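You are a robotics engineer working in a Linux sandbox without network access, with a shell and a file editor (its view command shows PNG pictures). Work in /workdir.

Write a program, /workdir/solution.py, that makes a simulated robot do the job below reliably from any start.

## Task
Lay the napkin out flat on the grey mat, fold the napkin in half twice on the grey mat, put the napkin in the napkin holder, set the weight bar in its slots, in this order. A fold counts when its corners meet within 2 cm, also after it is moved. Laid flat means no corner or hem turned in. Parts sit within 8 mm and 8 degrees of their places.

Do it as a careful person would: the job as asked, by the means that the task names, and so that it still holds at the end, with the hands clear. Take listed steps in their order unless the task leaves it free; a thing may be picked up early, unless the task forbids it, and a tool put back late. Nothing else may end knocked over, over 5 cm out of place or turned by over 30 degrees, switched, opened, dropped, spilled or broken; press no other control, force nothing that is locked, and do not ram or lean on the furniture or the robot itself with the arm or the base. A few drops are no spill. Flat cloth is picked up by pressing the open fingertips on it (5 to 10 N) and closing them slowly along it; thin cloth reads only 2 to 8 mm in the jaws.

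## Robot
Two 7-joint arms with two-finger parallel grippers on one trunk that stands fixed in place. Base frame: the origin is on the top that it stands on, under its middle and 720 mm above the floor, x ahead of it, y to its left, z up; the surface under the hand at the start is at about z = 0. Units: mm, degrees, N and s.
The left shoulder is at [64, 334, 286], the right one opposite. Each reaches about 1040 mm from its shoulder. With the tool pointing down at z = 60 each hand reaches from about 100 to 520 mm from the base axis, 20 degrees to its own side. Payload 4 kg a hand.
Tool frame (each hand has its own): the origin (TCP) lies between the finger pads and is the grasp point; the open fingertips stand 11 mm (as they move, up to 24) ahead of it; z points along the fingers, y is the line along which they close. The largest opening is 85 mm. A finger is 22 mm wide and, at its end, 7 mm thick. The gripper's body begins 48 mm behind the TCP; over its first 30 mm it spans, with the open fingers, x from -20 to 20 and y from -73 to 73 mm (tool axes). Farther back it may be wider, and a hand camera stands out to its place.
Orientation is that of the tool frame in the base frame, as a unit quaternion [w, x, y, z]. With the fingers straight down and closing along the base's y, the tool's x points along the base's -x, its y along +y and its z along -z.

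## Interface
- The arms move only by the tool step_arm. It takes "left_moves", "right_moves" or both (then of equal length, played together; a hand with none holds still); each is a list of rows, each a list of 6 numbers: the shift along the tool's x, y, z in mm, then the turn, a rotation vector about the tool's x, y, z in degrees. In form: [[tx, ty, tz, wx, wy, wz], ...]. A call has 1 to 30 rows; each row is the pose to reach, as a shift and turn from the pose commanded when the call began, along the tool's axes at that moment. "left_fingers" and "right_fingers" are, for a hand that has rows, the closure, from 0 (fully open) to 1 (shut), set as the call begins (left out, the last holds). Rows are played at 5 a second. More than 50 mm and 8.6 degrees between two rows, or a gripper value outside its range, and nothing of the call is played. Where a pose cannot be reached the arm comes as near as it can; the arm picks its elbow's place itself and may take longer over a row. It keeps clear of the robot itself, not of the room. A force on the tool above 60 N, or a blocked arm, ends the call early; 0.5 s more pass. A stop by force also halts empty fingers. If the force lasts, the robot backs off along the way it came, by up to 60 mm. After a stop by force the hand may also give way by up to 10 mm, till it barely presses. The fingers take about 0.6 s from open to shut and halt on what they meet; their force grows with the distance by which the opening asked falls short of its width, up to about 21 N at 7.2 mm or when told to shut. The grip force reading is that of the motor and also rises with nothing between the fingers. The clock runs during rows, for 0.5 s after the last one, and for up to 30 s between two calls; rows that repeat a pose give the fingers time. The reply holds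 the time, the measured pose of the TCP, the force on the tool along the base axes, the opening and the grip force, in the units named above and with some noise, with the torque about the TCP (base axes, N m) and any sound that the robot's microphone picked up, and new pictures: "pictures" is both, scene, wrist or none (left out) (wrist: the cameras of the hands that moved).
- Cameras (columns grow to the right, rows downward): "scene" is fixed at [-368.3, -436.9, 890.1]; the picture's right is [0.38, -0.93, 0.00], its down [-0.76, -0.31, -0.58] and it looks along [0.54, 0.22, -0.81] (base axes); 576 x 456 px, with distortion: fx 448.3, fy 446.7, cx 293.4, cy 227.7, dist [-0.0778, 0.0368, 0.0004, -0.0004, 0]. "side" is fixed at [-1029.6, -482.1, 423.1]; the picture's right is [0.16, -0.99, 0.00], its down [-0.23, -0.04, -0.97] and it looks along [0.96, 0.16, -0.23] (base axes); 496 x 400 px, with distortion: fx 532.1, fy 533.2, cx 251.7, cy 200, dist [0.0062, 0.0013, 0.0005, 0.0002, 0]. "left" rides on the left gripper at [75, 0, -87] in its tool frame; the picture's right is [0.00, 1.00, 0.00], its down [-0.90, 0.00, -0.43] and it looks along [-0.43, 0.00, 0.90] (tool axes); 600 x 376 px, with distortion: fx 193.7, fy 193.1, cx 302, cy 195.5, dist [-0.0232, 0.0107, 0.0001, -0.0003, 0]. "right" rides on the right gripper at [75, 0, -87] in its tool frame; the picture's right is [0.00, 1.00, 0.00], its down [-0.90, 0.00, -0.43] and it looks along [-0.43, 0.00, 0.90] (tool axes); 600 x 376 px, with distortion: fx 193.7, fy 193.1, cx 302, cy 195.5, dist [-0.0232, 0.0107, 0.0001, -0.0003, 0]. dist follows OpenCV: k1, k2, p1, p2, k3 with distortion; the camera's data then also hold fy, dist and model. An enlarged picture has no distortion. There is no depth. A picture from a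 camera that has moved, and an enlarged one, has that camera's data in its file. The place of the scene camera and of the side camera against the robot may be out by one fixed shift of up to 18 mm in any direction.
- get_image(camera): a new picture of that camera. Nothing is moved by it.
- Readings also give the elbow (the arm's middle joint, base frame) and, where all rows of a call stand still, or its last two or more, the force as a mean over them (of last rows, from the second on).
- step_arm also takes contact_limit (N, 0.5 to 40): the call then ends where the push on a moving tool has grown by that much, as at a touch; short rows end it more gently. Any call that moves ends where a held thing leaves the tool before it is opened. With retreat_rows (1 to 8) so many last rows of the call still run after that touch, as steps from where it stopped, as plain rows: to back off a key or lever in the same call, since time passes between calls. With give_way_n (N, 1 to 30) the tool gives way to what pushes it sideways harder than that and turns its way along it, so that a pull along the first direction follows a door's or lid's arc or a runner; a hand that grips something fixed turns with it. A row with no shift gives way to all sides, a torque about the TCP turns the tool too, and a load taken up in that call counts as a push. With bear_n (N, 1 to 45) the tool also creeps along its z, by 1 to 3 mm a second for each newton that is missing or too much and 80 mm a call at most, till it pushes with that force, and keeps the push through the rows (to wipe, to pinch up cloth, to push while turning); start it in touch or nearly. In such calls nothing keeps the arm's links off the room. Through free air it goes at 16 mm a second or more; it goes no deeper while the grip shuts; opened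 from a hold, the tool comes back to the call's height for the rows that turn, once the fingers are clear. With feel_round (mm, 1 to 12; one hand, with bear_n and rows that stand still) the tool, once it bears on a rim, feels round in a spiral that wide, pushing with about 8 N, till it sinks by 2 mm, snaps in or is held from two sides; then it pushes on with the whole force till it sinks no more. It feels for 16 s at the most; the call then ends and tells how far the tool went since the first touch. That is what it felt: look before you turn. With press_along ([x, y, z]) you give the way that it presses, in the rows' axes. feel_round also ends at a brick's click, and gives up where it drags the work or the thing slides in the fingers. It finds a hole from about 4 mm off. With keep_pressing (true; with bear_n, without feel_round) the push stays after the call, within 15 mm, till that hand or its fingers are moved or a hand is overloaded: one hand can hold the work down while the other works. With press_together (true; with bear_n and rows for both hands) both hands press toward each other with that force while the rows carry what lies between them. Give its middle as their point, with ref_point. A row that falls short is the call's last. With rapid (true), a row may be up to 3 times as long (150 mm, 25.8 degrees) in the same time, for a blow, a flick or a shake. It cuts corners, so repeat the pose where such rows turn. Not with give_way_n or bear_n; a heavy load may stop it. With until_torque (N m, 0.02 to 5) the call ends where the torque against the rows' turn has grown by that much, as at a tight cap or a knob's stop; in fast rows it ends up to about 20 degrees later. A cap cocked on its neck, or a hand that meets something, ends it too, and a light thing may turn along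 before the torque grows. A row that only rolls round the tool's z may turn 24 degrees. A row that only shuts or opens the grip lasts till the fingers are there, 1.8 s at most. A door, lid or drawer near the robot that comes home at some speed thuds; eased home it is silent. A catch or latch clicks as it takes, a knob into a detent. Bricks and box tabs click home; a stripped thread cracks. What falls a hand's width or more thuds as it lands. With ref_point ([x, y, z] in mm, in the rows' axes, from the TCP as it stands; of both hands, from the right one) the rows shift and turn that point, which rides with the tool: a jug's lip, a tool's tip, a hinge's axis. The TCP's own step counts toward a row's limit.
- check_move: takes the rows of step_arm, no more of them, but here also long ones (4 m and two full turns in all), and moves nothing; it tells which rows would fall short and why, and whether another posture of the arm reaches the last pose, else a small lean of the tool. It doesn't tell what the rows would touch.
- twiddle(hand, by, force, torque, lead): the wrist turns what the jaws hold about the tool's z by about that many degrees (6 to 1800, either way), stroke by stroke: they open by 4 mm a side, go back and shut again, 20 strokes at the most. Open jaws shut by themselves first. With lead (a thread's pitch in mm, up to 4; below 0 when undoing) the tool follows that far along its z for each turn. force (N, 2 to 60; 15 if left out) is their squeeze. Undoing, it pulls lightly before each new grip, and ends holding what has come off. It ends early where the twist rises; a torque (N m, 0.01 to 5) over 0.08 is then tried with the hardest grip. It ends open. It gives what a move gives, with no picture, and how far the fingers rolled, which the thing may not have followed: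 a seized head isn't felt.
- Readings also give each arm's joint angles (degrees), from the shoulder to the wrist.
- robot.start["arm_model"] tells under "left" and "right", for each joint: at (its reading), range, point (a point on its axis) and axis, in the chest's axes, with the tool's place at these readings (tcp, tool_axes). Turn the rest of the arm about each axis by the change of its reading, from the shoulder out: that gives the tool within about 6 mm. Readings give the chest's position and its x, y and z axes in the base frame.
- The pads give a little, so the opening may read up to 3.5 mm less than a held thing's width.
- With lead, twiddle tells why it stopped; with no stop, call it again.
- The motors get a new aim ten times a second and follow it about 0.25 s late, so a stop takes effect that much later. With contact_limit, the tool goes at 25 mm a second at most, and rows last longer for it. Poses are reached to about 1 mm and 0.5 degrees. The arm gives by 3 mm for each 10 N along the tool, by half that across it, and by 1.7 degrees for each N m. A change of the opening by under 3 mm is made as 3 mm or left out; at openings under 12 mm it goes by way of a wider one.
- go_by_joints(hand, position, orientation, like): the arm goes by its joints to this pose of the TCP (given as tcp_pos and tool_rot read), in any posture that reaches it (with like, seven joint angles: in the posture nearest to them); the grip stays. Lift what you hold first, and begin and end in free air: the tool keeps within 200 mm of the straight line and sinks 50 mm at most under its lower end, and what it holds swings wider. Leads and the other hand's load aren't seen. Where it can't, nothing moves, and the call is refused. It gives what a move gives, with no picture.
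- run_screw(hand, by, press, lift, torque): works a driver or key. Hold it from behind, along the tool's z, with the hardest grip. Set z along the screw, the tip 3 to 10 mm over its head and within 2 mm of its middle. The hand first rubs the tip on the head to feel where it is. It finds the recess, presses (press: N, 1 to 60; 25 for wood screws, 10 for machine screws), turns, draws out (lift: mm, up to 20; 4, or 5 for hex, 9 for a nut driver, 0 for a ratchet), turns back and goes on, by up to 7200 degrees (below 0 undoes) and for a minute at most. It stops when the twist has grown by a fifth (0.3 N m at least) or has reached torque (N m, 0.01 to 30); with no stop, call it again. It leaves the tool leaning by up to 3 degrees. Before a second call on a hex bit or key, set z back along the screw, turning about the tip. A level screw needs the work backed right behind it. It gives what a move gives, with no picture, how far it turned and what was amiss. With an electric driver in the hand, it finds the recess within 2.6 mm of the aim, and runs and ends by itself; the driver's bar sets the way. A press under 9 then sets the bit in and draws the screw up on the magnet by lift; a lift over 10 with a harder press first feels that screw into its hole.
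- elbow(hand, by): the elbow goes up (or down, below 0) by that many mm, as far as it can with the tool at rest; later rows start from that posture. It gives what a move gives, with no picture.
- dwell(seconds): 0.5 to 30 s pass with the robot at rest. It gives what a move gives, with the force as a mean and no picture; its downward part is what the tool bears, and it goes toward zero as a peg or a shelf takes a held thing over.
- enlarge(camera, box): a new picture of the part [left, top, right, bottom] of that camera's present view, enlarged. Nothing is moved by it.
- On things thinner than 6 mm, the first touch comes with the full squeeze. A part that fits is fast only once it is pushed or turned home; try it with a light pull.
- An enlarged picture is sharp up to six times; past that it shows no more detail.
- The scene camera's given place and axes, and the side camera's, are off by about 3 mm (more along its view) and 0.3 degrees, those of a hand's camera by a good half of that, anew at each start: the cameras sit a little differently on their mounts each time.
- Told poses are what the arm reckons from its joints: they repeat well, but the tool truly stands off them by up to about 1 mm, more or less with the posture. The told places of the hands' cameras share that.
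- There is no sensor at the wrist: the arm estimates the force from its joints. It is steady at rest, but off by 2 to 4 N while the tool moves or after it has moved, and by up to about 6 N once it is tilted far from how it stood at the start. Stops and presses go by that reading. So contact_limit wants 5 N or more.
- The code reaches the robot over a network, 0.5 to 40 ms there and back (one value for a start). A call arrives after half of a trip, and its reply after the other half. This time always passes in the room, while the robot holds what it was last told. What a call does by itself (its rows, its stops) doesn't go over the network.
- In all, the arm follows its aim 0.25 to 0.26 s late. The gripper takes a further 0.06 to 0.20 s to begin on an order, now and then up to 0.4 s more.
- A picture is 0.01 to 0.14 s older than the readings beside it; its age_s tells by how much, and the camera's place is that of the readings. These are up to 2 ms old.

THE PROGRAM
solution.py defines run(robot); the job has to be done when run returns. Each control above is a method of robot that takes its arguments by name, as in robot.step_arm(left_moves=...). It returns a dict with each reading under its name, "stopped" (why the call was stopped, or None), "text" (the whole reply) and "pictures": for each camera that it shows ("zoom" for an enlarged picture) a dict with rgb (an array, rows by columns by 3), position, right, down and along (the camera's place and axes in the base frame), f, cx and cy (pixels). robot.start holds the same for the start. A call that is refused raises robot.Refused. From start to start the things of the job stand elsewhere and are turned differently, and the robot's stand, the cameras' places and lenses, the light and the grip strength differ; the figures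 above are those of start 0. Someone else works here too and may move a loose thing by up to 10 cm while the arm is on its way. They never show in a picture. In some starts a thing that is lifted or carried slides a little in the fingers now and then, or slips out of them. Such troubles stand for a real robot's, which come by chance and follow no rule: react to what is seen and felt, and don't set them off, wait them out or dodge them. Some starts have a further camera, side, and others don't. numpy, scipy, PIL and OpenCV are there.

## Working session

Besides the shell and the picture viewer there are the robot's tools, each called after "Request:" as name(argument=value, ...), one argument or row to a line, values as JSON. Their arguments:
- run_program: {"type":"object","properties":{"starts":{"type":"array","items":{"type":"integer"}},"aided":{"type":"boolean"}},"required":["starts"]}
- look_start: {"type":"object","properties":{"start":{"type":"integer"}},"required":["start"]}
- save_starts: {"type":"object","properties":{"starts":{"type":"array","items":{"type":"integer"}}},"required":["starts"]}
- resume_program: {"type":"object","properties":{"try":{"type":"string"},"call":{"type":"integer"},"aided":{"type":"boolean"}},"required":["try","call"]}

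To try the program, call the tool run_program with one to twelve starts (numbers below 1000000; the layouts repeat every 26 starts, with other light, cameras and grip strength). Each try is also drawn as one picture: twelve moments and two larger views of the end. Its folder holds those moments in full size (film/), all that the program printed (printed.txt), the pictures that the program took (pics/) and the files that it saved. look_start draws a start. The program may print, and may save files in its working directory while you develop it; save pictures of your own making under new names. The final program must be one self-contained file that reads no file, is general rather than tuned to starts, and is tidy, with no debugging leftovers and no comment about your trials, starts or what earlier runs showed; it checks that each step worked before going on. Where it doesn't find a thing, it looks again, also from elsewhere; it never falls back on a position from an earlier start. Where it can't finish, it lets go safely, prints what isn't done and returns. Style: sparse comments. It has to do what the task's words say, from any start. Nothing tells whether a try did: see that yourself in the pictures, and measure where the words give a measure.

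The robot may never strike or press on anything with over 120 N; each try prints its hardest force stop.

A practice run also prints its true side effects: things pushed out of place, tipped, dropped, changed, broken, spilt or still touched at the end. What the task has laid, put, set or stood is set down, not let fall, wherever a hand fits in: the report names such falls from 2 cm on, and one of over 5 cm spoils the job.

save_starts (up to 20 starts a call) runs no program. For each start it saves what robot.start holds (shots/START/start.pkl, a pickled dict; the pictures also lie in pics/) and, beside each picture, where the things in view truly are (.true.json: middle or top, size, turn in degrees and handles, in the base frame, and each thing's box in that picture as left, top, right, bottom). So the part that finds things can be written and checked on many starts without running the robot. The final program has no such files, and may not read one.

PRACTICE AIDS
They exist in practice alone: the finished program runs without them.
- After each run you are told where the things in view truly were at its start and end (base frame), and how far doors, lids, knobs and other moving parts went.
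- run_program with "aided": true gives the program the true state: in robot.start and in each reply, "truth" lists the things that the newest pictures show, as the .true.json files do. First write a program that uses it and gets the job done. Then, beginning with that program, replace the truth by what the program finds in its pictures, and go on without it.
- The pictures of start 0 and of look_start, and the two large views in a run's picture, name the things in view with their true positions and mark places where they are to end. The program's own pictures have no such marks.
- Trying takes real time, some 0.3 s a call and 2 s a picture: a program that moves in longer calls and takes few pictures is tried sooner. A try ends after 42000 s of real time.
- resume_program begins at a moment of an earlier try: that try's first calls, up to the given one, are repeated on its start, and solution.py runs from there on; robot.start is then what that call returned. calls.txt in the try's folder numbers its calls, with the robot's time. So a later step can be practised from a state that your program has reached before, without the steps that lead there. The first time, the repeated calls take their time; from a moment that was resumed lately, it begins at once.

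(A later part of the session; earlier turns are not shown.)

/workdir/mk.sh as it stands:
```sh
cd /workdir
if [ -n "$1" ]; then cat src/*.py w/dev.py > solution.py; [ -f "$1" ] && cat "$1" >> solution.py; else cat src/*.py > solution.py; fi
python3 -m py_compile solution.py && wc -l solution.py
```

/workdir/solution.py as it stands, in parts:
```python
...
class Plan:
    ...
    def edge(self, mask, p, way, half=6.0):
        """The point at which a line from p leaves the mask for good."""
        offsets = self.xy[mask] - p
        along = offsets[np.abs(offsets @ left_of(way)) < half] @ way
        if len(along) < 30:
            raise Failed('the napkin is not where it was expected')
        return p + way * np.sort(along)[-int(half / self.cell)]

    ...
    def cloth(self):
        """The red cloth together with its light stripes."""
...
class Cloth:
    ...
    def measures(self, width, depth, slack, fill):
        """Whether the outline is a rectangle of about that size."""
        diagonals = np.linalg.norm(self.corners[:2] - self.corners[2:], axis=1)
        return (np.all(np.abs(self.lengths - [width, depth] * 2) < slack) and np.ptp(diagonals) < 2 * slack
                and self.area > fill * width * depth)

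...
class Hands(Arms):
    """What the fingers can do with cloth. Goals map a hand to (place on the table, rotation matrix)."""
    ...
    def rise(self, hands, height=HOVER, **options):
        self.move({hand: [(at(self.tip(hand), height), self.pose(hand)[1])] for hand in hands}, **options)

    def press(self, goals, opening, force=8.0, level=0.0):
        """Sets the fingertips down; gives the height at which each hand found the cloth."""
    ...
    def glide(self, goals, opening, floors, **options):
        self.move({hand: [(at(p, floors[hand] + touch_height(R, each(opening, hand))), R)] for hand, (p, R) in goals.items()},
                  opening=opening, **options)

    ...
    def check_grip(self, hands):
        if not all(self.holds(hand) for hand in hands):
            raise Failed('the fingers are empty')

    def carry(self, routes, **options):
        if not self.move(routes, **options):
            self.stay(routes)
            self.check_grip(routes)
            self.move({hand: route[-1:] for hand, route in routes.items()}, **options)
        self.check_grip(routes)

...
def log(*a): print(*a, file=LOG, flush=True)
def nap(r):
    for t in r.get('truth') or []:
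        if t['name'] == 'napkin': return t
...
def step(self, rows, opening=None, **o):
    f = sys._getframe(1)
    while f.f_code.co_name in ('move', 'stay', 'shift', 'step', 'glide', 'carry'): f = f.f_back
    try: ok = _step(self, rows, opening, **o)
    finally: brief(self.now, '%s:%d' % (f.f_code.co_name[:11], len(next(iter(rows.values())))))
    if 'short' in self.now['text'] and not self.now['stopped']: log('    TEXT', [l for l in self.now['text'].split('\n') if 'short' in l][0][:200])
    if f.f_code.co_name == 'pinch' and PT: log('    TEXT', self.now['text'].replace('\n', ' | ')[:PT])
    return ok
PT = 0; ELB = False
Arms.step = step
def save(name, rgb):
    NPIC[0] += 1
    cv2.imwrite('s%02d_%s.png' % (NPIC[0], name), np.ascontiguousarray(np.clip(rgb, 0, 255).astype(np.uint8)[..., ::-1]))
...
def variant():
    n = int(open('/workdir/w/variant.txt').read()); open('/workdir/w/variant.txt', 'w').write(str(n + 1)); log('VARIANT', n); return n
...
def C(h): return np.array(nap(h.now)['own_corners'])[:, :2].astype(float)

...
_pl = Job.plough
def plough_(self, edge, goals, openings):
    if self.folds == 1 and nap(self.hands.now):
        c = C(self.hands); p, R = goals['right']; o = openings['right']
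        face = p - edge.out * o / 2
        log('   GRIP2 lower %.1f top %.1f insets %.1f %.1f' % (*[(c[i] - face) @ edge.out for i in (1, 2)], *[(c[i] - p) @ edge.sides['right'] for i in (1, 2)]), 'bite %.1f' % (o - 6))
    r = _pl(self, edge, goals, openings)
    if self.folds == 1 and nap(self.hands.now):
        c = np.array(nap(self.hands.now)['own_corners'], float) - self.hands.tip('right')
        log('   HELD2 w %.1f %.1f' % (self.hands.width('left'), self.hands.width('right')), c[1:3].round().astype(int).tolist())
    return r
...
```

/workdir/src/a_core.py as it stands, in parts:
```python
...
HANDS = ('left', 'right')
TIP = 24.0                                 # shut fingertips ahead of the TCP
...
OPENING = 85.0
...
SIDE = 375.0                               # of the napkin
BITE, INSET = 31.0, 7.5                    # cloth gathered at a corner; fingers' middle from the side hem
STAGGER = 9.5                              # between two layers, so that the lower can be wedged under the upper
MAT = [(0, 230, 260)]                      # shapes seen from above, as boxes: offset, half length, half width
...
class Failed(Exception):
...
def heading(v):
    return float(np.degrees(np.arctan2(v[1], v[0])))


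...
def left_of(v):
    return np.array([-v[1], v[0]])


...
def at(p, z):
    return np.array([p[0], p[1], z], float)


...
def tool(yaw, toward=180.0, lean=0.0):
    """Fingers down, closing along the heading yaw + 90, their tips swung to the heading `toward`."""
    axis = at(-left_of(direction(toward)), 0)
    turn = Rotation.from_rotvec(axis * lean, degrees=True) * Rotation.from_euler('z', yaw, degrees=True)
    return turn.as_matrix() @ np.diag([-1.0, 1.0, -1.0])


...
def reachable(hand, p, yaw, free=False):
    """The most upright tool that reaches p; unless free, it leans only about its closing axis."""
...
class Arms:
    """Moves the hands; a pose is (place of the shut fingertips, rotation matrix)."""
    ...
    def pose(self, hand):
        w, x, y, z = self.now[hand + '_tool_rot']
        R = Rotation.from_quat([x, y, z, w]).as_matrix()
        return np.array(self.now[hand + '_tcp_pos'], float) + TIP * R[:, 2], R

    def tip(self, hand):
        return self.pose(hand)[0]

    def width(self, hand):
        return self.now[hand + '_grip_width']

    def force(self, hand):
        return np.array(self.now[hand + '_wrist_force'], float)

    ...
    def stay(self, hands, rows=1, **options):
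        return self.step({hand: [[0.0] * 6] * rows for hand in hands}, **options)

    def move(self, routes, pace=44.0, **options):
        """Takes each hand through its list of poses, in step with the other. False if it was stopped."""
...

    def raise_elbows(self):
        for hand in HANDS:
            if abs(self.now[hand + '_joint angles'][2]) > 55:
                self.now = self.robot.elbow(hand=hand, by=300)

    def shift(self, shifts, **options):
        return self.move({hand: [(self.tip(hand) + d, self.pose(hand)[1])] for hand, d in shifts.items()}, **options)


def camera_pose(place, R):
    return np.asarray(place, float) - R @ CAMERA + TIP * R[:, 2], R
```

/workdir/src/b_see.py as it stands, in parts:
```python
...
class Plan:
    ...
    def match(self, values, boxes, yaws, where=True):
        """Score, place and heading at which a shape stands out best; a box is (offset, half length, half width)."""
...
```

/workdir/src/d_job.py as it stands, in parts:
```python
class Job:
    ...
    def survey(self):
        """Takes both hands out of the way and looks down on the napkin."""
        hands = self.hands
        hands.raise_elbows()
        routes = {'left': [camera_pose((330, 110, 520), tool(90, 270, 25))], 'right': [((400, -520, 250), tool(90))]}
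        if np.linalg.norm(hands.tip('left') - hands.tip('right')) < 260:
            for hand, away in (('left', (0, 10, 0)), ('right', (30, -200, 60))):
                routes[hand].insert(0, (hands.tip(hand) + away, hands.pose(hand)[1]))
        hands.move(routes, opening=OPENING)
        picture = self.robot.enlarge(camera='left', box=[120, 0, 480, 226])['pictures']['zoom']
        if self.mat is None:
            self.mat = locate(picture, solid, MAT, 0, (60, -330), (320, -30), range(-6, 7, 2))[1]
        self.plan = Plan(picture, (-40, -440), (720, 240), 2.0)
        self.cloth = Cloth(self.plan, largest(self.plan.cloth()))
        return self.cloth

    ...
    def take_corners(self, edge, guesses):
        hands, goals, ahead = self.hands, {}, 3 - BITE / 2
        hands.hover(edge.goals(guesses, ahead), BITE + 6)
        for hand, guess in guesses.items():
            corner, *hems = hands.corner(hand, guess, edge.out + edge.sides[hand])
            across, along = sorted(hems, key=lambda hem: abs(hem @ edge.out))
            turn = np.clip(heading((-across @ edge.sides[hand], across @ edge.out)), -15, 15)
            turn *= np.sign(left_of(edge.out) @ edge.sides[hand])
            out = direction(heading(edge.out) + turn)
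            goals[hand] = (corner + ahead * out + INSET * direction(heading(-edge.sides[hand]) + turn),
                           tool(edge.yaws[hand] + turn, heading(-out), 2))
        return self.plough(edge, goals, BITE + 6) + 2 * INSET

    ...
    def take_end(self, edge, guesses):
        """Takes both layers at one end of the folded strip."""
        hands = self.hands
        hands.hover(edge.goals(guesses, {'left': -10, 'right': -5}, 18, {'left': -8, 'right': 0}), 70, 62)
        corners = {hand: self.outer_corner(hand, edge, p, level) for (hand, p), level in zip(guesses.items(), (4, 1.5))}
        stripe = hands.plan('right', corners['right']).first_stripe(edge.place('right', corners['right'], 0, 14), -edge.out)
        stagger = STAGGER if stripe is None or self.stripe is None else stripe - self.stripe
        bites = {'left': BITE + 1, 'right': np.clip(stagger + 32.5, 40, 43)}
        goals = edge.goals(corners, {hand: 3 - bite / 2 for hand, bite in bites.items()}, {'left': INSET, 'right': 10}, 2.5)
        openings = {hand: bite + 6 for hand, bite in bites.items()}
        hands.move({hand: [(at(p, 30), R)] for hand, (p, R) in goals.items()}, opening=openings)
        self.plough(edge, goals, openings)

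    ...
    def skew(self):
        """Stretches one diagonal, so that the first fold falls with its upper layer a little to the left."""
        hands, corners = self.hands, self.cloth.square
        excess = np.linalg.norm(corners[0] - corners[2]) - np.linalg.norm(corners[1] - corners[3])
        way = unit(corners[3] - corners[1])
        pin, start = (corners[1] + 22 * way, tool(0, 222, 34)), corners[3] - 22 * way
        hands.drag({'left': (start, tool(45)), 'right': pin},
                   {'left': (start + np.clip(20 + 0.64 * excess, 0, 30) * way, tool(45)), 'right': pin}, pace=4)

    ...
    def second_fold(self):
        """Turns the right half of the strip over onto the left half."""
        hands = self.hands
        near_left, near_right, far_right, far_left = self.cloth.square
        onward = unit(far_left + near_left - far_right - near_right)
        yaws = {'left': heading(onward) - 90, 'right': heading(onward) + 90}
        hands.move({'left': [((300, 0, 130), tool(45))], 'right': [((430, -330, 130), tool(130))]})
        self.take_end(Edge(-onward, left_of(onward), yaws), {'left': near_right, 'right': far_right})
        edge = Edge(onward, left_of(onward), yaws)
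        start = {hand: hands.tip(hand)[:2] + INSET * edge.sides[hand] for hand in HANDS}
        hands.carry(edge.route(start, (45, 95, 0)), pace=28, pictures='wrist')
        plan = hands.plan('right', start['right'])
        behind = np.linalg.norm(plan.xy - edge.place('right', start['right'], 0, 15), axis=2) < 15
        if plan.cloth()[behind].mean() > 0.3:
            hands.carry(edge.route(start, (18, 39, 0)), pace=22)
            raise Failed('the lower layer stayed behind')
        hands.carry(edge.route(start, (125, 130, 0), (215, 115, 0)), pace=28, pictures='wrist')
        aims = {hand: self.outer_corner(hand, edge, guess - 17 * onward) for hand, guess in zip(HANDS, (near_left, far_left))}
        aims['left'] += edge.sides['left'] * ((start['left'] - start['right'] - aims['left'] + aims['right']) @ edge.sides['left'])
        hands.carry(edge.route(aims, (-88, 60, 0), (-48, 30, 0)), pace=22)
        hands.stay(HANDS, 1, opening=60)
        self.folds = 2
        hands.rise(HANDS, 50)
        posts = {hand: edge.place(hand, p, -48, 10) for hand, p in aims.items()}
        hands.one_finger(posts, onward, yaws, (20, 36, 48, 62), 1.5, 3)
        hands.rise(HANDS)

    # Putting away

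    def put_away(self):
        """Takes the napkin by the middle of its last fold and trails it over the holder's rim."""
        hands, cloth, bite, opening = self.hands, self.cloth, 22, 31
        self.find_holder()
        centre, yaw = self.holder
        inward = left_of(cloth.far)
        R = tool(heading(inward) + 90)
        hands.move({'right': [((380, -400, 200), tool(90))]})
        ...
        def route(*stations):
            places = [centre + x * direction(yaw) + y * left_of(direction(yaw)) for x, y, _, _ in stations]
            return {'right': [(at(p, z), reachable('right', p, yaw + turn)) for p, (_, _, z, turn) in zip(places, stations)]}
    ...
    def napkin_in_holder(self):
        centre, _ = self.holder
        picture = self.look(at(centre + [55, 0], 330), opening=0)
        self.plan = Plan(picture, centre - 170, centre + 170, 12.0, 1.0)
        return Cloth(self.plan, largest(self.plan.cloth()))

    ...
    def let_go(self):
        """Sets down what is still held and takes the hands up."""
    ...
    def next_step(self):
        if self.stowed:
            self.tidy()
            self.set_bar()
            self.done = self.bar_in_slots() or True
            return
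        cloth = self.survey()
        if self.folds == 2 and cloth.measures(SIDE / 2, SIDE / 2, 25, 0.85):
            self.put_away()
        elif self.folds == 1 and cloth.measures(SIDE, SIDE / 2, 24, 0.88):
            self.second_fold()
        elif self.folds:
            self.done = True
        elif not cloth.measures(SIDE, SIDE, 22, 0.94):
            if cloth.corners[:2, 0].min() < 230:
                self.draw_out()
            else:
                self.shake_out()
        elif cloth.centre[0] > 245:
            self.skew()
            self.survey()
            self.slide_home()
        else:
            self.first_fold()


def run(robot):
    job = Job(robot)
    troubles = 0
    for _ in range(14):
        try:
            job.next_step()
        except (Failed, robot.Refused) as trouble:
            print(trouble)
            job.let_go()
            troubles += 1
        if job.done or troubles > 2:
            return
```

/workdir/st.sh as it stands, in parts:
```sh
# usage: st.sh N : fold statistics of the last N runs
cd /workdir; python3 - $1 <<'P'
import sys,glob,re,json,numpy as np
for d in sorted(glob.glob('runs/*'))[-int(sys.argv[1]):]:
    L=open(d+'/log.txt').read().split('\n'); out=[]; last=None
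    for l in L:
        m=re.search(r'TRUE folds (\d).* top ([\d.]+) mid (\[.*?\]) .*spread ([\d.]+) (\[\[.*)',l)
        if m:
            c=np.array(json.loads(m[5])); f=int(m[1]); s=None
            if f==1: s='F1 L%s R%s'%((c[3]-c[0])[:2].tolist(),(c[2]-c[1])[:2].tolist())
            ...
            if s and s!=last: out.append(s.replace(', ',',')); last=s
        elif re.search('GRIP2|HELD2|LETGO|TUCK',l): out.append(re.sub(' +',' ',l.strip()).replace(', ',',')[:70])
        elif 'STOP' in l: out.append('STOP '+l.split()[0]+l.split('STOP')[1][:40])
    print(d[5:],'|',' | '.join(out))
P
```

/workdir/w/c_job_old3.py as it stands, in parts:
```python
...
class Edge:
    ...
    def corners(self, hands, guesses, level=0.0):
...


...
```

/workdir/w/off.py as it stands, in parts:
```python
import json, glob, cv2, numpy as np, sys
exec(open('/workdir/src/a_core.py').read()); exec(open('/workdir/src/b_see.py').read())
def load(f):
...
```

```bash
cd /workdir && python3 - <<'E'
s=open('src/a_core.py').read()
s=s.replace("""    def raise_elbows(self):""","""    def swing(self, hand, pose, like):
        \"\"\"Goes to a pose by the joints, in the posture nearest to the given angles.\"\"\"
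        p, R = pose
        x, y, z, w = map(float, Rotation.from_matrix(R).as_quat())
        self.now = self.robot.go_by_joints(hand=hand, position=list(map(float, p - TIP * R[:, 2])), orientation=[w, x, y, z], like=like)
        if self.now['stopped']:
            raise Failed('an arm was stopped: ' + self.now['stopped'])

    def raise_elbows(self):""")
s=s.replace("STAGGER = 9.5 ","STAGGER = 3.0 ")
open('src/a_core.py','w').write(s)

s=open('src/d_job.py').read()
a=s.index("        hands.raise_elbows()\n        routes"); b=s.index("        if self.mat is None:")
s=s[:a]+'''        hands.move({hand: [(at(hands.tip(hand), max(hands.tip(hand)[2], 130)), hands.pose(hand)[1])] for hand in HANDS}, opening=OPENING)
        if np.linalg.norm(hands.tip('left') - hands.tip('right')) < 260:
            hands.shift({'right': (50, -200, 60)})
        hands.swing('right', ((420, -520, 250), tool(90)), [-28, 20, 0, 90, 0, 70, -70])
        hands.swing('left', camera_pose((380, -60, 520), tool(90, 270, 12)), [40, 15, 0, 70, 0, 90, 50])
        picture = self.robot.enlarge(camera='left', box=[110, 0, 490, 238])['pictures']['zoom']
'''+s[b:]
s=s.replace("pin, start = (corners[1] + 22 * way, tool(0, 222, 34)), corners[3] - 22 * way","post, start = corners[1] + 22 * way, corners[3] - 22 * way\n        pin = post, reachable('right', post, 0, free=True)")
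s=s.replace("""        bites = {'left': BITE + 1, 'right': np.clip(stagger + 32.5, 40, 43)}
        goals = edge.goals(corners, {hand: 3 - bite / 2 for hand, bite in bites.items()}, {'left': INSET, 'right': 10}, 2.5)
""","""        bites = {'left': BITE + 1, 'right': np.clip(stagger + 33, 35, 42)}
        goals = edge.goals(corners, {hand: 3 - bite / 2 for hand, bite in bites.items()}, {'left': INSET, 'right': 10}, 3)
        goals['left'] = goals['left'][0], tool(edge.yaws['left'], heading(edge.sides['left']), 6)
""")
s=s.replace("""        hands.carry(edge.route(start, (125, 130, 0), (215, 115, 0)), pace=28, pictures='wrist')
""","""        start['left'] += 4 * edge.sides['left']
        hands.carry(edge.route(start, (125, 130, 0), (190, 120, 0)), pace=28)
        hands.raise_elbows()
        hands.carry(edge.route(start, (215, 115, 0)), pace=28, pictures='wrist')
""")
s=s.replace("""        hands.carry(edge.route(aims, (-88, 60, 0), (-48, 30, 0)), pace=22)
        hands.stay(HANDS, 1, opening=60)
        self.folds = 2
        hands.rise(HANDS, 50)
""","""        aims['right'] += 4 * edge.sides['right']
        aims['left'] += 4 * edge.sides['right']
        self.drop(edge, aims)
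        self.folds = 2
""")
s=s.replace("""    # Putting away
""","""    def drop(self, edge, aims):
        hands = self.hands
        hands.carry(edge.route(aims, (-88, 60, 0), (-48, 30, 0)), pace=22)
        hands.stay(HANDS, 1, opening=60)
        hands.rise(HANDS, 50)

    # Putting away
""")
s=s.replace("""        elif not cloth.measures(SIDE, SIDE, 22, 0.94):""","""        elif not cloth.measures(SIDE, SIDE, 24, 0.92):""")
s=s.replace("""        elif cloth.centre[0] > 245:""","""        elif cloth.centre[0] > 280:""")
s=s.replace("tool(edge.yaws[hand] + turn, heading(-out), 2))","tool(edge.yaws[hand] + turn, heading(-out), 2.7))")
s=s.replace("""            job.let_go()
            troubles += 1""","""            troubles += 1
            try:
                job.let_go()
            except (Failed, robot.Refused):
                pass""")
open('src/d_job.py','w').write(s)
E
cat > w/e1.py <<'E'
ELB = True
def nxt(self, _n=Job.next_step):
    if self.stowed:
        self.napkin_in_holder(); self.done = True
    else: _n(self)
Job.next_step = nxt
def var(job, k, n=2):
    v = int(nap(job.robot.start)['centre'][0]) // k % n; return v
def drop(self, edge, aims, _d=Job.drop):
    v = var(self, 1); log('   VAR lean', v)
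    if not v: return _d(self, edge, aims)
    hands = self.hands
    hands.carry(edge.route(aims, (-88, 58, 10), (-44, 27, 22)), pace=22)
    hands.stay(HANDS, 1, opening=60)
    hands.stay(HANDS, 2)
    hands.rise(HANDS, 55)
Job.drop = drop
_pinch = Hands.pinch
JOB = []
_init = Job.__init__
def init(self, r): _init(self, r); JOB.append(self)
Job.__init__ = init
def pinch(self, goals, opening):
    if len(goals) == 2 or not var(JOB[0], 2): return _pinch(self, goals, opening)
    log('   VAR pinned')
    p, R = goals['right']; inward = left_of(JOB[0].cloth.far)
    floors = self.press(goals, opening)
    for o in (22, 13, 0):
        self.glide({'right': (p + (opening - max(o, 3)) / 2 * inward, R)}, o, floors)
    self.stay(['right'], 2)
    self.check_grip(goals)
Hands.pinch = pinch
E
sed -i "s/GRIP2|HELD2|LETGO|TUCK/GRIP2|HELD2|LETGO|TUCK|VAR/" st.sh
python3 - <<'E'
s=open('/workdir/w/dev.py').read()
s=s.replace("    r = _pl(self, edge, goals, openings)\n","    n0 = NSTEP[0]; r = _pl(self, edge, goals, openings)\n").replace("log('   HELD2 w","log('   HELD2 jam%d' % JAM[0], 'w").replace("' % (self.hands.width('left'), self.hands.width('right')), c[1:3]","' % (self.hands.width('left'), self.hands.width('right')), c[1:3]")
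s=s.replace("    if f.f_code.co_name == 'pinch' and PT","    if opening in (24, 32, 40) and f.f_code.co_name == 'pinch': JAM[0] += 1\n    if f.f_code.co_name == 'pinch' and PT")
s=s.replace("PT = 0; ELB","JAM = [0]; NSTEP = [0]\nPT = 0; ELB").replace("n0 = NSTEP[0]; ","JAM[0] = 0; ")
s+='''
_swing = Arms.swing
def swing_(self, hand, pose, like):
    try: _swing(self, hand, pose, like)
    finally: log('swing', hand, self.now[hand + '_joint angles'], self.now['time'])
Arms.swing = swing_
_srv = Job.survey
def verdict(job, _v=verdict):
    if not nap(job.hands.now) and job.robot.start.get('truth'): job.hands.stay(['left'], pictures='wrist')
    _v(job)
'''
open('/workdir/w/dev.py','w').write(s)
E
sh mk.sh w/e1.py; grep -n "HELD2" solution.py
```

```text
1058 solution.py
1011:        log('   HELD2 jam%d' % JAM[0], 'w %.1f %.1f' % (self.hands.width('left'), self.hands.width('right')), c[1:3].round().astype(int).tolist())
```

Request:
run_program(
  starts=[13,14,15,16,17,18,19,20,21,22,23,24],
  aided=true,
)

```text
start 13: the program ran to its end; ended at 371 s after 178 calls; force stops 0; side effects: none; picture: runs/122_start13/film.png
truly, at the start (base frame, mm): napkin middle [233.0, -118.0, 10.0], its own corners [[52.0, -37.0, 1.0], [171.0, -284.0, 1.0], [328.0, -260.0, 4.0], [222.0, 45.0, 1.0]], 53% lying open; grey mat top [182.0, -180.0, 0.0], turned -90.0 degrees; napkin holder top [100.0, -580.0, 4.0], turned -90.0 degrees; weight bar middle [298.0, -532.0, 17.0], turned -82.0 degrees; napkin holder middle [100.0, -580.0, 21.0], turned -90.0 degrees
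truly, at the end (base frame, mm): napkin middle [540.0, -34.0, 2.0], its own corners [[639.0, 165.0, 5.0], [637.0, -216.0, 9.0], [607.0, -227.0, 1.0], [614.0, 151.0, 2.0]], 54% lying open; grey mat top [182.0, -180.0, 0.0], turned -90.0 degrees; napkin holder top [100.0, -580.0, 4.0], turned -90.0 degrees; weight bar middle [298.0, -532.0, 17.0], turned -82.0 degrees; display turntable leaflet middle [604.0, -180.0, -172.0], turned -90.0 degrees; plate rack leaflet middle [404.0, 120.0, -172.0], turned -90.0 degrees
the fingers are empty
a corner of the napkin is not where it was expected

start 14: the program ran to its end; ended at 253 s after 137 calls; force stops 0; side effects: none; picture: runs/122_start14/film.png
truly, at the start (base frame, mm): napkin middle [218.0, -121.0, 11.0], its own corners [[155.0, 64.0, 1.0], [55.0, -190.0, 1.0], [170.0, -231.0, 19.0], [315.0, -20.0, 4.0]], 52% lying open; grey mat top [182.0, -180.0, 0.0], turned -90.0 degrees; napkin holder top [100.0, -580.0, 4.0], turned -90.0 degrees; weight bar middle [280.0, -570.0, 17.0], turned -98.0 degrees; napkin holder middle [100.0, -580.0, 21.0], turned -90.0 degrees
truly, at the end (base frame, mm): napkin middle [107.0, -582.0, 8.0], its own corners [[209.0, -665.0, 6.0], [169.0, -646.0, 9.0], [201.0, -667.0, 19.0], [207.0, -674.0, 6.0]], 28% lying open; grey mat top [182.0, -180.0, 0.0], turned -90.0 degrees; napkin holder top [100.0, -580.0, 4.0], turned -90.0 degrees; weight bar middle [280.0, -570.0, 17.0], turned -98.0 degrees; napkin holder middle [100.0, -580.0, 21.0], turned -90.0 degrees
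the fingers are empty
the fingers are empty

start 15: the program ran to its end; ended at 270 s after 141 calls; force stops 0; side effects: none; picture: runs/122_start15/film.png
truly, at the start (base frame, mm): napkin middle [253.0, -35.0, 11.0], its own corners [[91.0, 86.0, 1.0], [154.0, -182.0, 1.0], [311.0, -185.0, 3.0], [283.0, 127.0, 2.0]], 54% lying open; grey mat top [182.0, -180.0, 0.0], turned -90.0 degrees; napkin holder top [100.0, -580.0, 4.0], turned -90.0 degrees; weight bar middle [294.0, -616.0, 17.0], turned -77.0 degrees
truly, at the end (base frame, mm): napkin middle [110.0, -566.0, 11.0], its own corners [[224.0, -631.0, 33.0], [1.0, -526.0, 7.0], [221.0, -637.0, 40.0], [228.0, -620.0, 42.0]], 28% lying open; grey mat top [182.0, -180.0, 0.0], turned -90.0 degrees; napkin holder top [100.0, -580.0, 4.0], turned -90.0 degrees; weight bar middle [294.0, -616.0, 17.0], turned -77.0 degrees; napkin holder middle [100.0, -580.0, 21.0], turned -90.0 degrees

start 16: the program ran to its end; ended at 232 s after 131 calls; force stops 0; side effects: none; picture: runs/122_start16/film.png
truly, at the start (base frame, mm): napkin middle [270.0, -94.0, 10.0], its own corners [[187.0, 85.0, 1.0], [112.0, -180.0, 1.0], [231.0, -221.0, 9.0], [381.0, 42.0, 1.0]], 54% lying open; grey mat top [182.0, -180.0, 0.0], turned -90.0 degrees; napkin holder top [100.0, -580.0, 4.0], turned -90.0 degrees; weight bar middle [282.0, -525.0, 17.0], turned 96.0 degrees; napkin holder middle [100.0, -580.0, 21.0], turned -90.0 degrees
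truly, at the end (base frame, mm): napkin middle [91.0, -585.0, 8.0], its own corners [[189.0, -678.0, 6.0], [99.0, -668.0, 10.0], [168.0, -678.0, 25.0], [172.0, -685.0, 9.0]], 27% lying open; grey mat top [182.0, -180.0, 0.0], turned -90.0 degrees; napkin holder top [100.0, -580.0, 4.0], turned -90.0 degrees; weight bar middle [282.0, -525.0, 17.0], turned 96.0 degrees; napkin holder middle [100.0, -580.0, 21.0], turned -90.0 degrees
the fingers are empty

start 17: the program ran to its end; ended at 236 s after 125 calls; force stops 0; side effects: none; picture: runs/122_start17/film.png
truly, at the start (base frame, mm): napkin middle [255.0, -62.0, 9.0], its own corners [[172.0, 120.0, 8.0], [97.0, -141.0, 1.0], [232.0, -210.0, 8.0], [345.0, 53.0, 9.0]], 54% lying open; grey mat top [182.0, -180.0, 0.0], turned -90.0 degrees; napkin holder top [100.0, -580.0, 4.0], turned -90.0 degrees; weight bar middle [300.0, -514.0, 17.0], turned -86.0 degrees; napkin holder middle [100.0, -580.0, 21.0], turned -90.0 degrees
truly, at the end (base frame, mm): napkin middle [88.0, -583.0, 8.0], its own corners [[183.0, -675.0, 5.0], [167.0, -658.0, 19.0], [182.0, -660.0, 19.0], [179.0, -676.0, 6.0]], 26% lying open; grey mat top [182.0, -180.0, 0.0], turned -90.0 degrees; napkin holder top [100.0, -580.0, 4.0], turned -90.0 degrees; weight bar middle [300.0, -514.0, 17.0], turned -86.0 degrees; napkin holder middle [100.0, -580.0, 21.0], turned -90.0 degrees

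start 18: the program ran to its end; ended at 207 s after 113 calls; force stops 0; side effects: none; picture: runs/122_start18/film.png
truly, at the start (base frame, mm): napkin middle [263.0, -122.0, 10.0], its own corners [[116.0, 21.0, 1.0], [142.0, -254.0, 1.0], [280.0, -261.0, 6.0], [336.0, 53.0, 28.0]], 55% lying open; grey mat top [182.0, -180.0, 0.0], turned -90.0 degrees; napkin holder top [100.0, -580.0, 4.0], turned -90.0 degrees; weight bar middle [272.0, -606.0, 17.0], turned -97.0 degrees
truly, at the end (base frame, mm): napkin middle [94.0, -586.0, 9.0], its own corners [[190.0, -678.0, 6.0], [155.0, -678.0, 8.0], [180.0, -675.0, 14.0], [179.0, -686.0, 5.0]], 26% lying open; grey mat top [182.0, -180.0, 0.0], turned -90.0 degrees; napkin holder top [100.0, -580.0, 4.0], turned -90.0 degrees; weight bar middle [272.0, -606.0, 17.0], turned -97.0 degrees; napkin holder middle [100.0, -580.0, 21.0], turned -90.0 degrees

start 19: the program ran to its end; ended at 222 s after 119 calls; force stops 0; side effects: none; picture: runs/122_start19/film.png
truly, at the start (base frame, mm): napkin middle [184.0, -84.0, 11.0], its own corners [[92.0, 95.0, 5.0], [24.0, -170.0, 1.0], [146.0, -222.0, 12.0], [303.0, 55.0, 9.0]], 53% lying open; grey mat top [182.0, -180.0, 0.0], turned -90.0 degrees; napkin holder top [100.0, -580.0, 4.0], turned -90.0 degrees; weight bar middle [279.0, -460.0, 17.0], turned 82.0 degrees
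truly, at the end (base frame, mm): napkin middle [105.0, -564.0, 10.0], its own corners [[210.0, -647.0, 5.0], [168.0, -628.0, 22.0], [206.0, -623.0, 20.0], [211.0, -648.0, 6.0]], 25% lying open; grey mat top [182.0, -180.0, 0.0], turned -90.0 degrees; napkin holder top [100.0, -580.0, 4.0], turned -90.0 degrees; weight bar middle [279.0, -460.0, 17.0], turned 82.0 degrees; napkin holder middle [100.0, -580.0, 21.0], turned -90.0 degrees
the fingers are empty

start 20: the program ran to its end; ended at 179 s after 98 calls; force stops 0; side effects: none; picture: runs/122_start20/film.png
truly, at the start (base frame, mm): napkin middle [206.0, -129.0, 11.0], its own corners [[112.0, 58.0, 1.0], [46.0, -214.0, 1.0], [200.0, -282.0, 4.0], [368.0, 8.0, 4.0]], 58% lying open; grey mat top [182.0, -180.0, 0.0], turned -90.0 degrees; napkin holder top [100.0, -580.0, 4.0], turned -90.0 degrees; weight bar middle [277.0, -476.0, 17.0], turned -90.0 degrees
truly, at the end (base frame, mm): napkin middle [317.0, -11.0, 5.0], its own corners [[402.0, 79.0, 1.0], [386.0, 19.0, 5.0], [412.0, 83.0, 8.0], [402.0, 77.0, 2.0]], 27% lying open; grey mat top [182.0, -180.0, 0.0], turned -90.0 degrees; napkin holder top [100.0, -580.0, 4.0], turned -90.0 degrees; weight bar middle [277.0, -476.0, 17.0], turned -90.0 degrees; napkin holder middle [100.0, -580.0, 21.0], turned -90.0 degrees
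the fingers are empty

start 21: the program ran to its end; ended at 347 s after 161 calls; force stops 0; side effects: none; picture: runs/122_start21/film.png
truly, at the start (base frame, mm): napkin middle [215.0, -169.0, 11.0], its own corners [[146.0, 22.0, 1.0], [54.0, -237.0, 1.0], [178.0, -331.0, 14.0], [307.0, -50.0, 4.0]], 51% lying open; grey mat top [182.0, -180.0, 0.0], turned -90.0 degrees; napkin holder top [100.0, -580.0, 4.0], turned -90.0 degrees; weight bar middle [275.0, -540.0, 17.0], turned -88.0 degrees; napkin holder middle [100.0, -580.0, 21.0], turned -90.0 degrees
truly, at the end (base frame, mm): napkin middle [536.0, -49.0, 2.0], its own corners [[647.0, 92.0, 8.0], [529.0, -261.0, 11.0], [643.0, -219.0, 1.0], [640.0, 159.0, 2.0]], 55% lying open; grey mat top [182.0, -180.0, 0.0], turned -90.0 degrees; napkin holder top [100.0, -580.0, 4.0], turned -90.0 degrees; weight bar middle [275.0, -540.0, 17.0], turned -88.0 degrees
the fingers are empty
the fingers are empty

start 22: the program ran to its end; ended at 205 s after 109 calls; force stops 0; side effects: none; picture: runs/122_start22/film.png
truly, at the start (base frame, mm): napkin middle [252.0, -140.0, 12.0], its own corners [[91.0, -24.0, 1.0], [150.0, -290.0, 1.0], [294.0, -282.0, 10.0], [325.0, 57.0, 27.0]], 52% lying open; grey mat top [182.0, -180.0, 0.0], turned -90.0 degrees; napkin holder top [100.0, -580.0, 4.0], turned -90.0 degrees; weight bar middle [291.0, -479.0, 17.0], turned -89.0 degrees
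truly, at the end (base frame, mm): napkin middle [96.0, -575.0, 8.0], its own corners [[190.0, -664.0, 5.0], [170.0, -671.0, 15.0], [183.0, -664.0, 18.0], [190.0, -657.0, 7.0]], 26% lying open; grey mat top [182.0, -180.0, 0.0], turned -90.0 degrees; napkin holder top [100.0, -580.0, 4.0], turned -90.0 degrees; weight bar middle [291.0, -479.0, 17.0], turned -89.0 degrees; napkin holder middle [100.0, -580.0, 21.0], turned -90.0 degrees

start 23: the program ran to its end; ended at 219 s after 114 calls; force stops 0; side effects: none; picture: runs/122_start23/film.png
truly, at the start (base frame, mm): napkin middle [185.0, -159.0, 10.0], its own corners [[74.0, 9.0, 1.0], [41.0, -262.0, 1.0], [164.0, -279.0, 13.0], [278.0, -26.0, 2.0]], 54% lying open; grey mat top [182.0, -180.0, 0.0], turned -90.0 degrees; napkin holder top [100.0, -580.0, 4.0], turned -90.0 degrees; weight bar middle [272.0, -549.0, 17.0], turned -89.0 degrees
truly, at the end (base frame, mm): napkin middle [87.0, -583.0, 7.0], its own corners [[180.0, -672.0, 6.0], [153.0, -664.0, 17.0], [175.0, -667.0, 12.0], [177.0, -672.0, 7.0]], 26% lying open; grey mat top [182.0, -180.0, 0.0], turned -90.0 degrees; napkin holder top [100.0, -580.0, 4.0], turned -90.0 degrees; weight bar middle [272.0, -549.0, 17.0], turned -89.0 degrees; napkin holder middle [100.0, -580.0, 21.0], turned -90.0 degrees

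start 24: the program ran to its end; ended at 372 s after 192 calls; force stops 0; side effects: none; picture: runs/122_start24/film.png
truly, at the start (base frame, mm): napkin middle [266.0, -130.0, 12.0], its own corners [[101.0, -7.0, 1.0], [161.0, -273.0, 1.0], [314.0, -282.0, 11.0], [296.0, -13.0, 34.0]], 52% lying open; grey mat top [182.0, -180.0, 0.0], turned -90.0 degrees; napkin holder top [100.0, -580.0, 4.0], turned -90.0 degrees; weight bar middle [294.0, -608.0, 17.0], turned -114.0 degrees; napkin holder middle [100.0, -580.0, 21.0], turned -90.0 degrees
truly, at the end (base frame, mm): napkin middle [93.0, -577.0, 8.0], its own corners [[196.0, -666.0, 6.0], [144.0, -668.0, 14.0], [176.0, -654.0, 18.0], [182.0, -670.0, 8.0]], 27% lying open; grey mat top [182.0, -180.0, 0.0], turned -90.0 degrees; napkin holder top [100.0, -580.0, 4.0], turned -90.0 degrees; weight bar middle [294.0, -608.0, 17.0], turned -114.0 degrees; napkin holder middle [100.0, -580.0, 21.0], turned -90.0 degrees
the fingers are empty
the fingers are empty
```

```bash
cd /workdir; sh st.sh 12; grep -h "^swing" runs/$(ls runs | tail -1)/log.txt | head -4
```

```text
122_start13 | LETGO the fingers are empty | LETGO a corner of the napkin is not where it was expected
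122_start14 | LETGO the fingers are empty | LETGO the fingers are empty | F1 L[9,-4] R[-7,-7] | GRIP2 lower 31.9 top 39.0 insets 8.7 1.7 bite 37.3 | HELD2 jam0 w 2.7 2.1 [[-16,-39,-37],[-5,-1,0]] | VAR lean 0 | F2 202.6 top26 [[-131,-151,10],[4,-11,13],[10,-6,-1]] | VAR pinned | F2 47.3 top34 [[-40,19,3],[-8,-2,13],[-2,-9,0]] mid[107,-582,8]
122_start15 | F1 L[-7,9] R[7,9] | GRIP2 lower 43.4 top 34.5 insets 3.8 10.9 bite 41.5 | HELD2 jam3 w 2.5 8.4 [[-10,-46,-38],[11,-3,13]] | VAR lean 1 | F2 250.1 top30 [[-154,-191,25],[11,-4,6],[-4,5,0]] | F2 248.6 top42 [[-223,105,-26],[-3,-6,7],[4,11,9]] mid[110,-566,11]
122_start16 | LETGO the fingers are empty | F1 L[1,-11] R[-2,1] | GRIP2 lower 36.3 top 35.3 insets 7.0 5.0 bite 36.0 | HELD2 jam3 w 1.6 2.5 [[3,0,2],[2,-1,1]] | VAR lean 0 | F2 79.4 top26 [[-3,-79,7],[3,-48,18],[3,-17,0]] | VAR pinned | F2 90.6 top41 [[-90,10,4],[-21,0,19],[-17,-7,3]] mid[91,-585,8]
122_start17 | F1 L[3,-2] R[-5,0] | GRIP2 lower 37.7 top 37.6 insets 5.6 0.6 bite 35.0 | HELD2 jam0 w 2.0 2.0 [[-8,0,-1],[-4,-1,3]] | VAR lean 1 | F2 19.6 top22 [[-11,-4,13],[-8,7,12],[3,-4,0]] | VAR pinned | F2 27.2 top28 [[-16,17,14],[-1,15,14],[-4,-1,1]] mid[88,-583,8]
122_start18 | F1 L[7,-1] R[-6,1] | GRIP2 lower 36.1 top 35.1 insets 8.3 2.3 bite 35.0 | HELD2 jam0 w 2.0 2.3 [[-4,0,5],[0,0,2]] | VAR lean 1 | F2 25.8 top37 [[4,-23,4],[0,2,9],[7,-1,0]] | VAR pinned | F2 35.1 top41 [[-35,0,2],[-10,3,8],[-11,-8,-1]] mid[94,-586,9]
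122_start19 | LETGO the fingers are empty | F1 L[3,3] R[-5,0] | GRIP2 lower 34.7 top 34.8 insets 6.2 1.2 bite 35.0 | HELD2 jam0 w 2.0 2.8 [[-8,-1,-1],[-5,-1,3]] | VAR lean 0 | F2 38.1 top31 [[-26,-19,18],[-24,-1,16],[1,1,0]] | F2 50.0 top35 [[-42,19,17],[-4,24,15],[1,-1,1]] mid[105,-564,10]
122_start20 | LETGO the fingers are empty | F1 L[-8,1] R[3,4] | GRIP2 lower 40.7 top 36.7 insets 8.7 11.7 bite 41.4 | HELD2 jam0 w 1.5 2.9 [[-2,-1,-1],[-5,-1,23]] | VAR lean 0 | F2 69.1 top35 [[-16,-60,4],[10,4,7],[0,-2,1]]
122_start21 | STOP shake_out:20  16 (left hand): the held thing left th | LETGO the fingers are empty | STOP shake_out:20  11 (left hand): the held thing left th | LETGO the fingers are empty
122_start22 | F1 L[-11,5] R[-4,7] | GRIP2 lower 40.2 top 33.2 insets 4.8 0.7 bite 40.4 | HELD2 jam0 w 3.1 2.7 [[3,0,-1],[0,-1,4]] | VAR lean 0 | F2 18.7 top25 [[3,-8,12],[0,-7,13],[-10,1,2]] | F2 25.7 top29 [[-20,-7,10],[-7,0,13],[0,7,2]] mid[96,-575,8]
122_start23 | F1 L[-3,3] R[-3,6] | GRIP2 lower 40.3 top 34.3 insets 8.3 5.3 bite 38.7 | HELD2 jam3 w 6.8 2.9 [[3,0,0],[3,0,17]] | VAR lean 1 | F2 20.9 top25 [[-7,-15,12],[-2,3,7],[-1,1,0]] | F2 30.2 top27 [[-27,8,11],[-5,5,6],[-3,0,1]] mid[87,-583,7]
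122_start24 | LETGO the fingers are empty | LETGO the fingers are empty | F1 L[3,-4] R[-11,-1] | GRIP2 lower 36.1 top 37.2 insets 8.5 -2.5 bite 35.0 | HELD2 jam0 w 1.6 2.4 [[2,-1,-1],[-11,0,0]] | VAR lean 0 | F2 44.5 top40 [[7,-43,9],[-10,-11,12],[4,-6,3]] | VAR pinned | F2 52.6 top33 [[-52,-2,8],[-20,12,12],[-14,-4,2]] mid[93,-577,8]
swing right [-28.8, 15.3, -1.4, 94.9, 0.6, 69.6, -62.5] 4.0
swing left [39.2, 14.7, -1.0, 70.0, -9.0, 87.7, 49.7] 9.1
swing right [-28.9, 15.4, -1.0, 94.7, 0.2, 69.8, -62.1] 28.3
swing left [37.5, 14.6, -3.6, 70.2, -8.2, 87.3, 49.1] 34.1
```

```bash
cd /workdir
cat > callat.sh <<'E'
# usage: callat.sh RUN REGEX : call number of the last step before the first log line that matches
cd /workdir; t=$(awk -v r="$2" '$0 ~ r {print t; exit} / t[0-9]+\.[0-9] r/ {match($0,/ t[0-9]+\.[0-9]/); t=substr($0,RSTART+2,RLENGTH-2)}' runs/$1/log.txt); grep " $t s" runs/$1/calls.txt | head -1
E
sh callat.sh 122_start23 "TRUE folds 1"
cat > w/e2.py <<'E'
def run(robot):
    job = Job(robot); h = job.hands; v = variant()
    h.stay(['left'], pictures='wrist')
    c = C(h); W = 50; tilt = 6
    R = tool(180, 90, tilt)
    x = max(c[1][0], c[2][0]) - 9; y0 = min(c[1][1], c[2][1])
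    def pose(d, z, w=W, R=R):
        face = np.array([x, y0 + d, z + 7 * abs(R[2, 1])])
        s = np.sign(R[1, 1]); return face + s * R[:, 1] * w / 2, R
    def show(tag):
        cc = np.array(nap(h.now)['own_corners'], float); p, Rm = h.pose('right'); s = np.sign(Rm[1, 1])
        f = p - s * Rm[:, 1] * h.width('right') / 2
        log('  S', tag, 'face', (f - [x, y0, 0]).round(1).tolist(), 'c1', (cc[1] - [x, y0, 0]).round().tolist(), 'c2', (cc[2] - [x, y0, 0]).round().tolist(), 'c0', (cc[0, :2] - c[0]).tolist(), 'w', h.width('right'), 'Fz', h.force('right')[2])
    h.move({'right': [((420, -380, 150), tool(135)), pose(-6, 40)]}, opening=W)
    h.move({'right': [pose(-6, 1.5)]}, pace=20)
    for _ in range(3):
        h.stay(['right'], 2, bear_n=4.0)
        if h.force('right')[2] > 2: break
    fl = h.tip('right')[2] - pose(0, 0)[0][2]; log('floor', fl); show('down')
    path = [[(8, 0), (13, 7), (20, 14), (28, 20), (36, 22), (40, 6)],
            [(14, 0), (19, 7), (26, 14), (34, 20), (42, 22), (46, 6)]][v % 2]
    for d, z in path:
        h.move({'right': [pose(d, z + fl)]}, pace=5, pictures='wrist'); show((d, z))
        save('tips', robot.enlarge(camera='right', box=[212, 160, 392, 273])['pictures']['zoom']['rgb'])
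    h.stay(['right'], 1, opening=0); show('shut')
    save('tips', robot.enlarge(camera='right', box=[212, 160, 392, 273])['pictures']['zoom']['rgb'])
    h.shift({'right': (0, 10, 40)}, pace=15); show('lift')
    save('tips', robot.enlarge(camera='right', box=[212, 160, 392, 273])['pictures']['zoom']['rgb'])
E
echo 0 > w/variant.txt; sh mk.sh w/e2.py
```

```text
65 130.0 s step_arm
1054 solution.py
```

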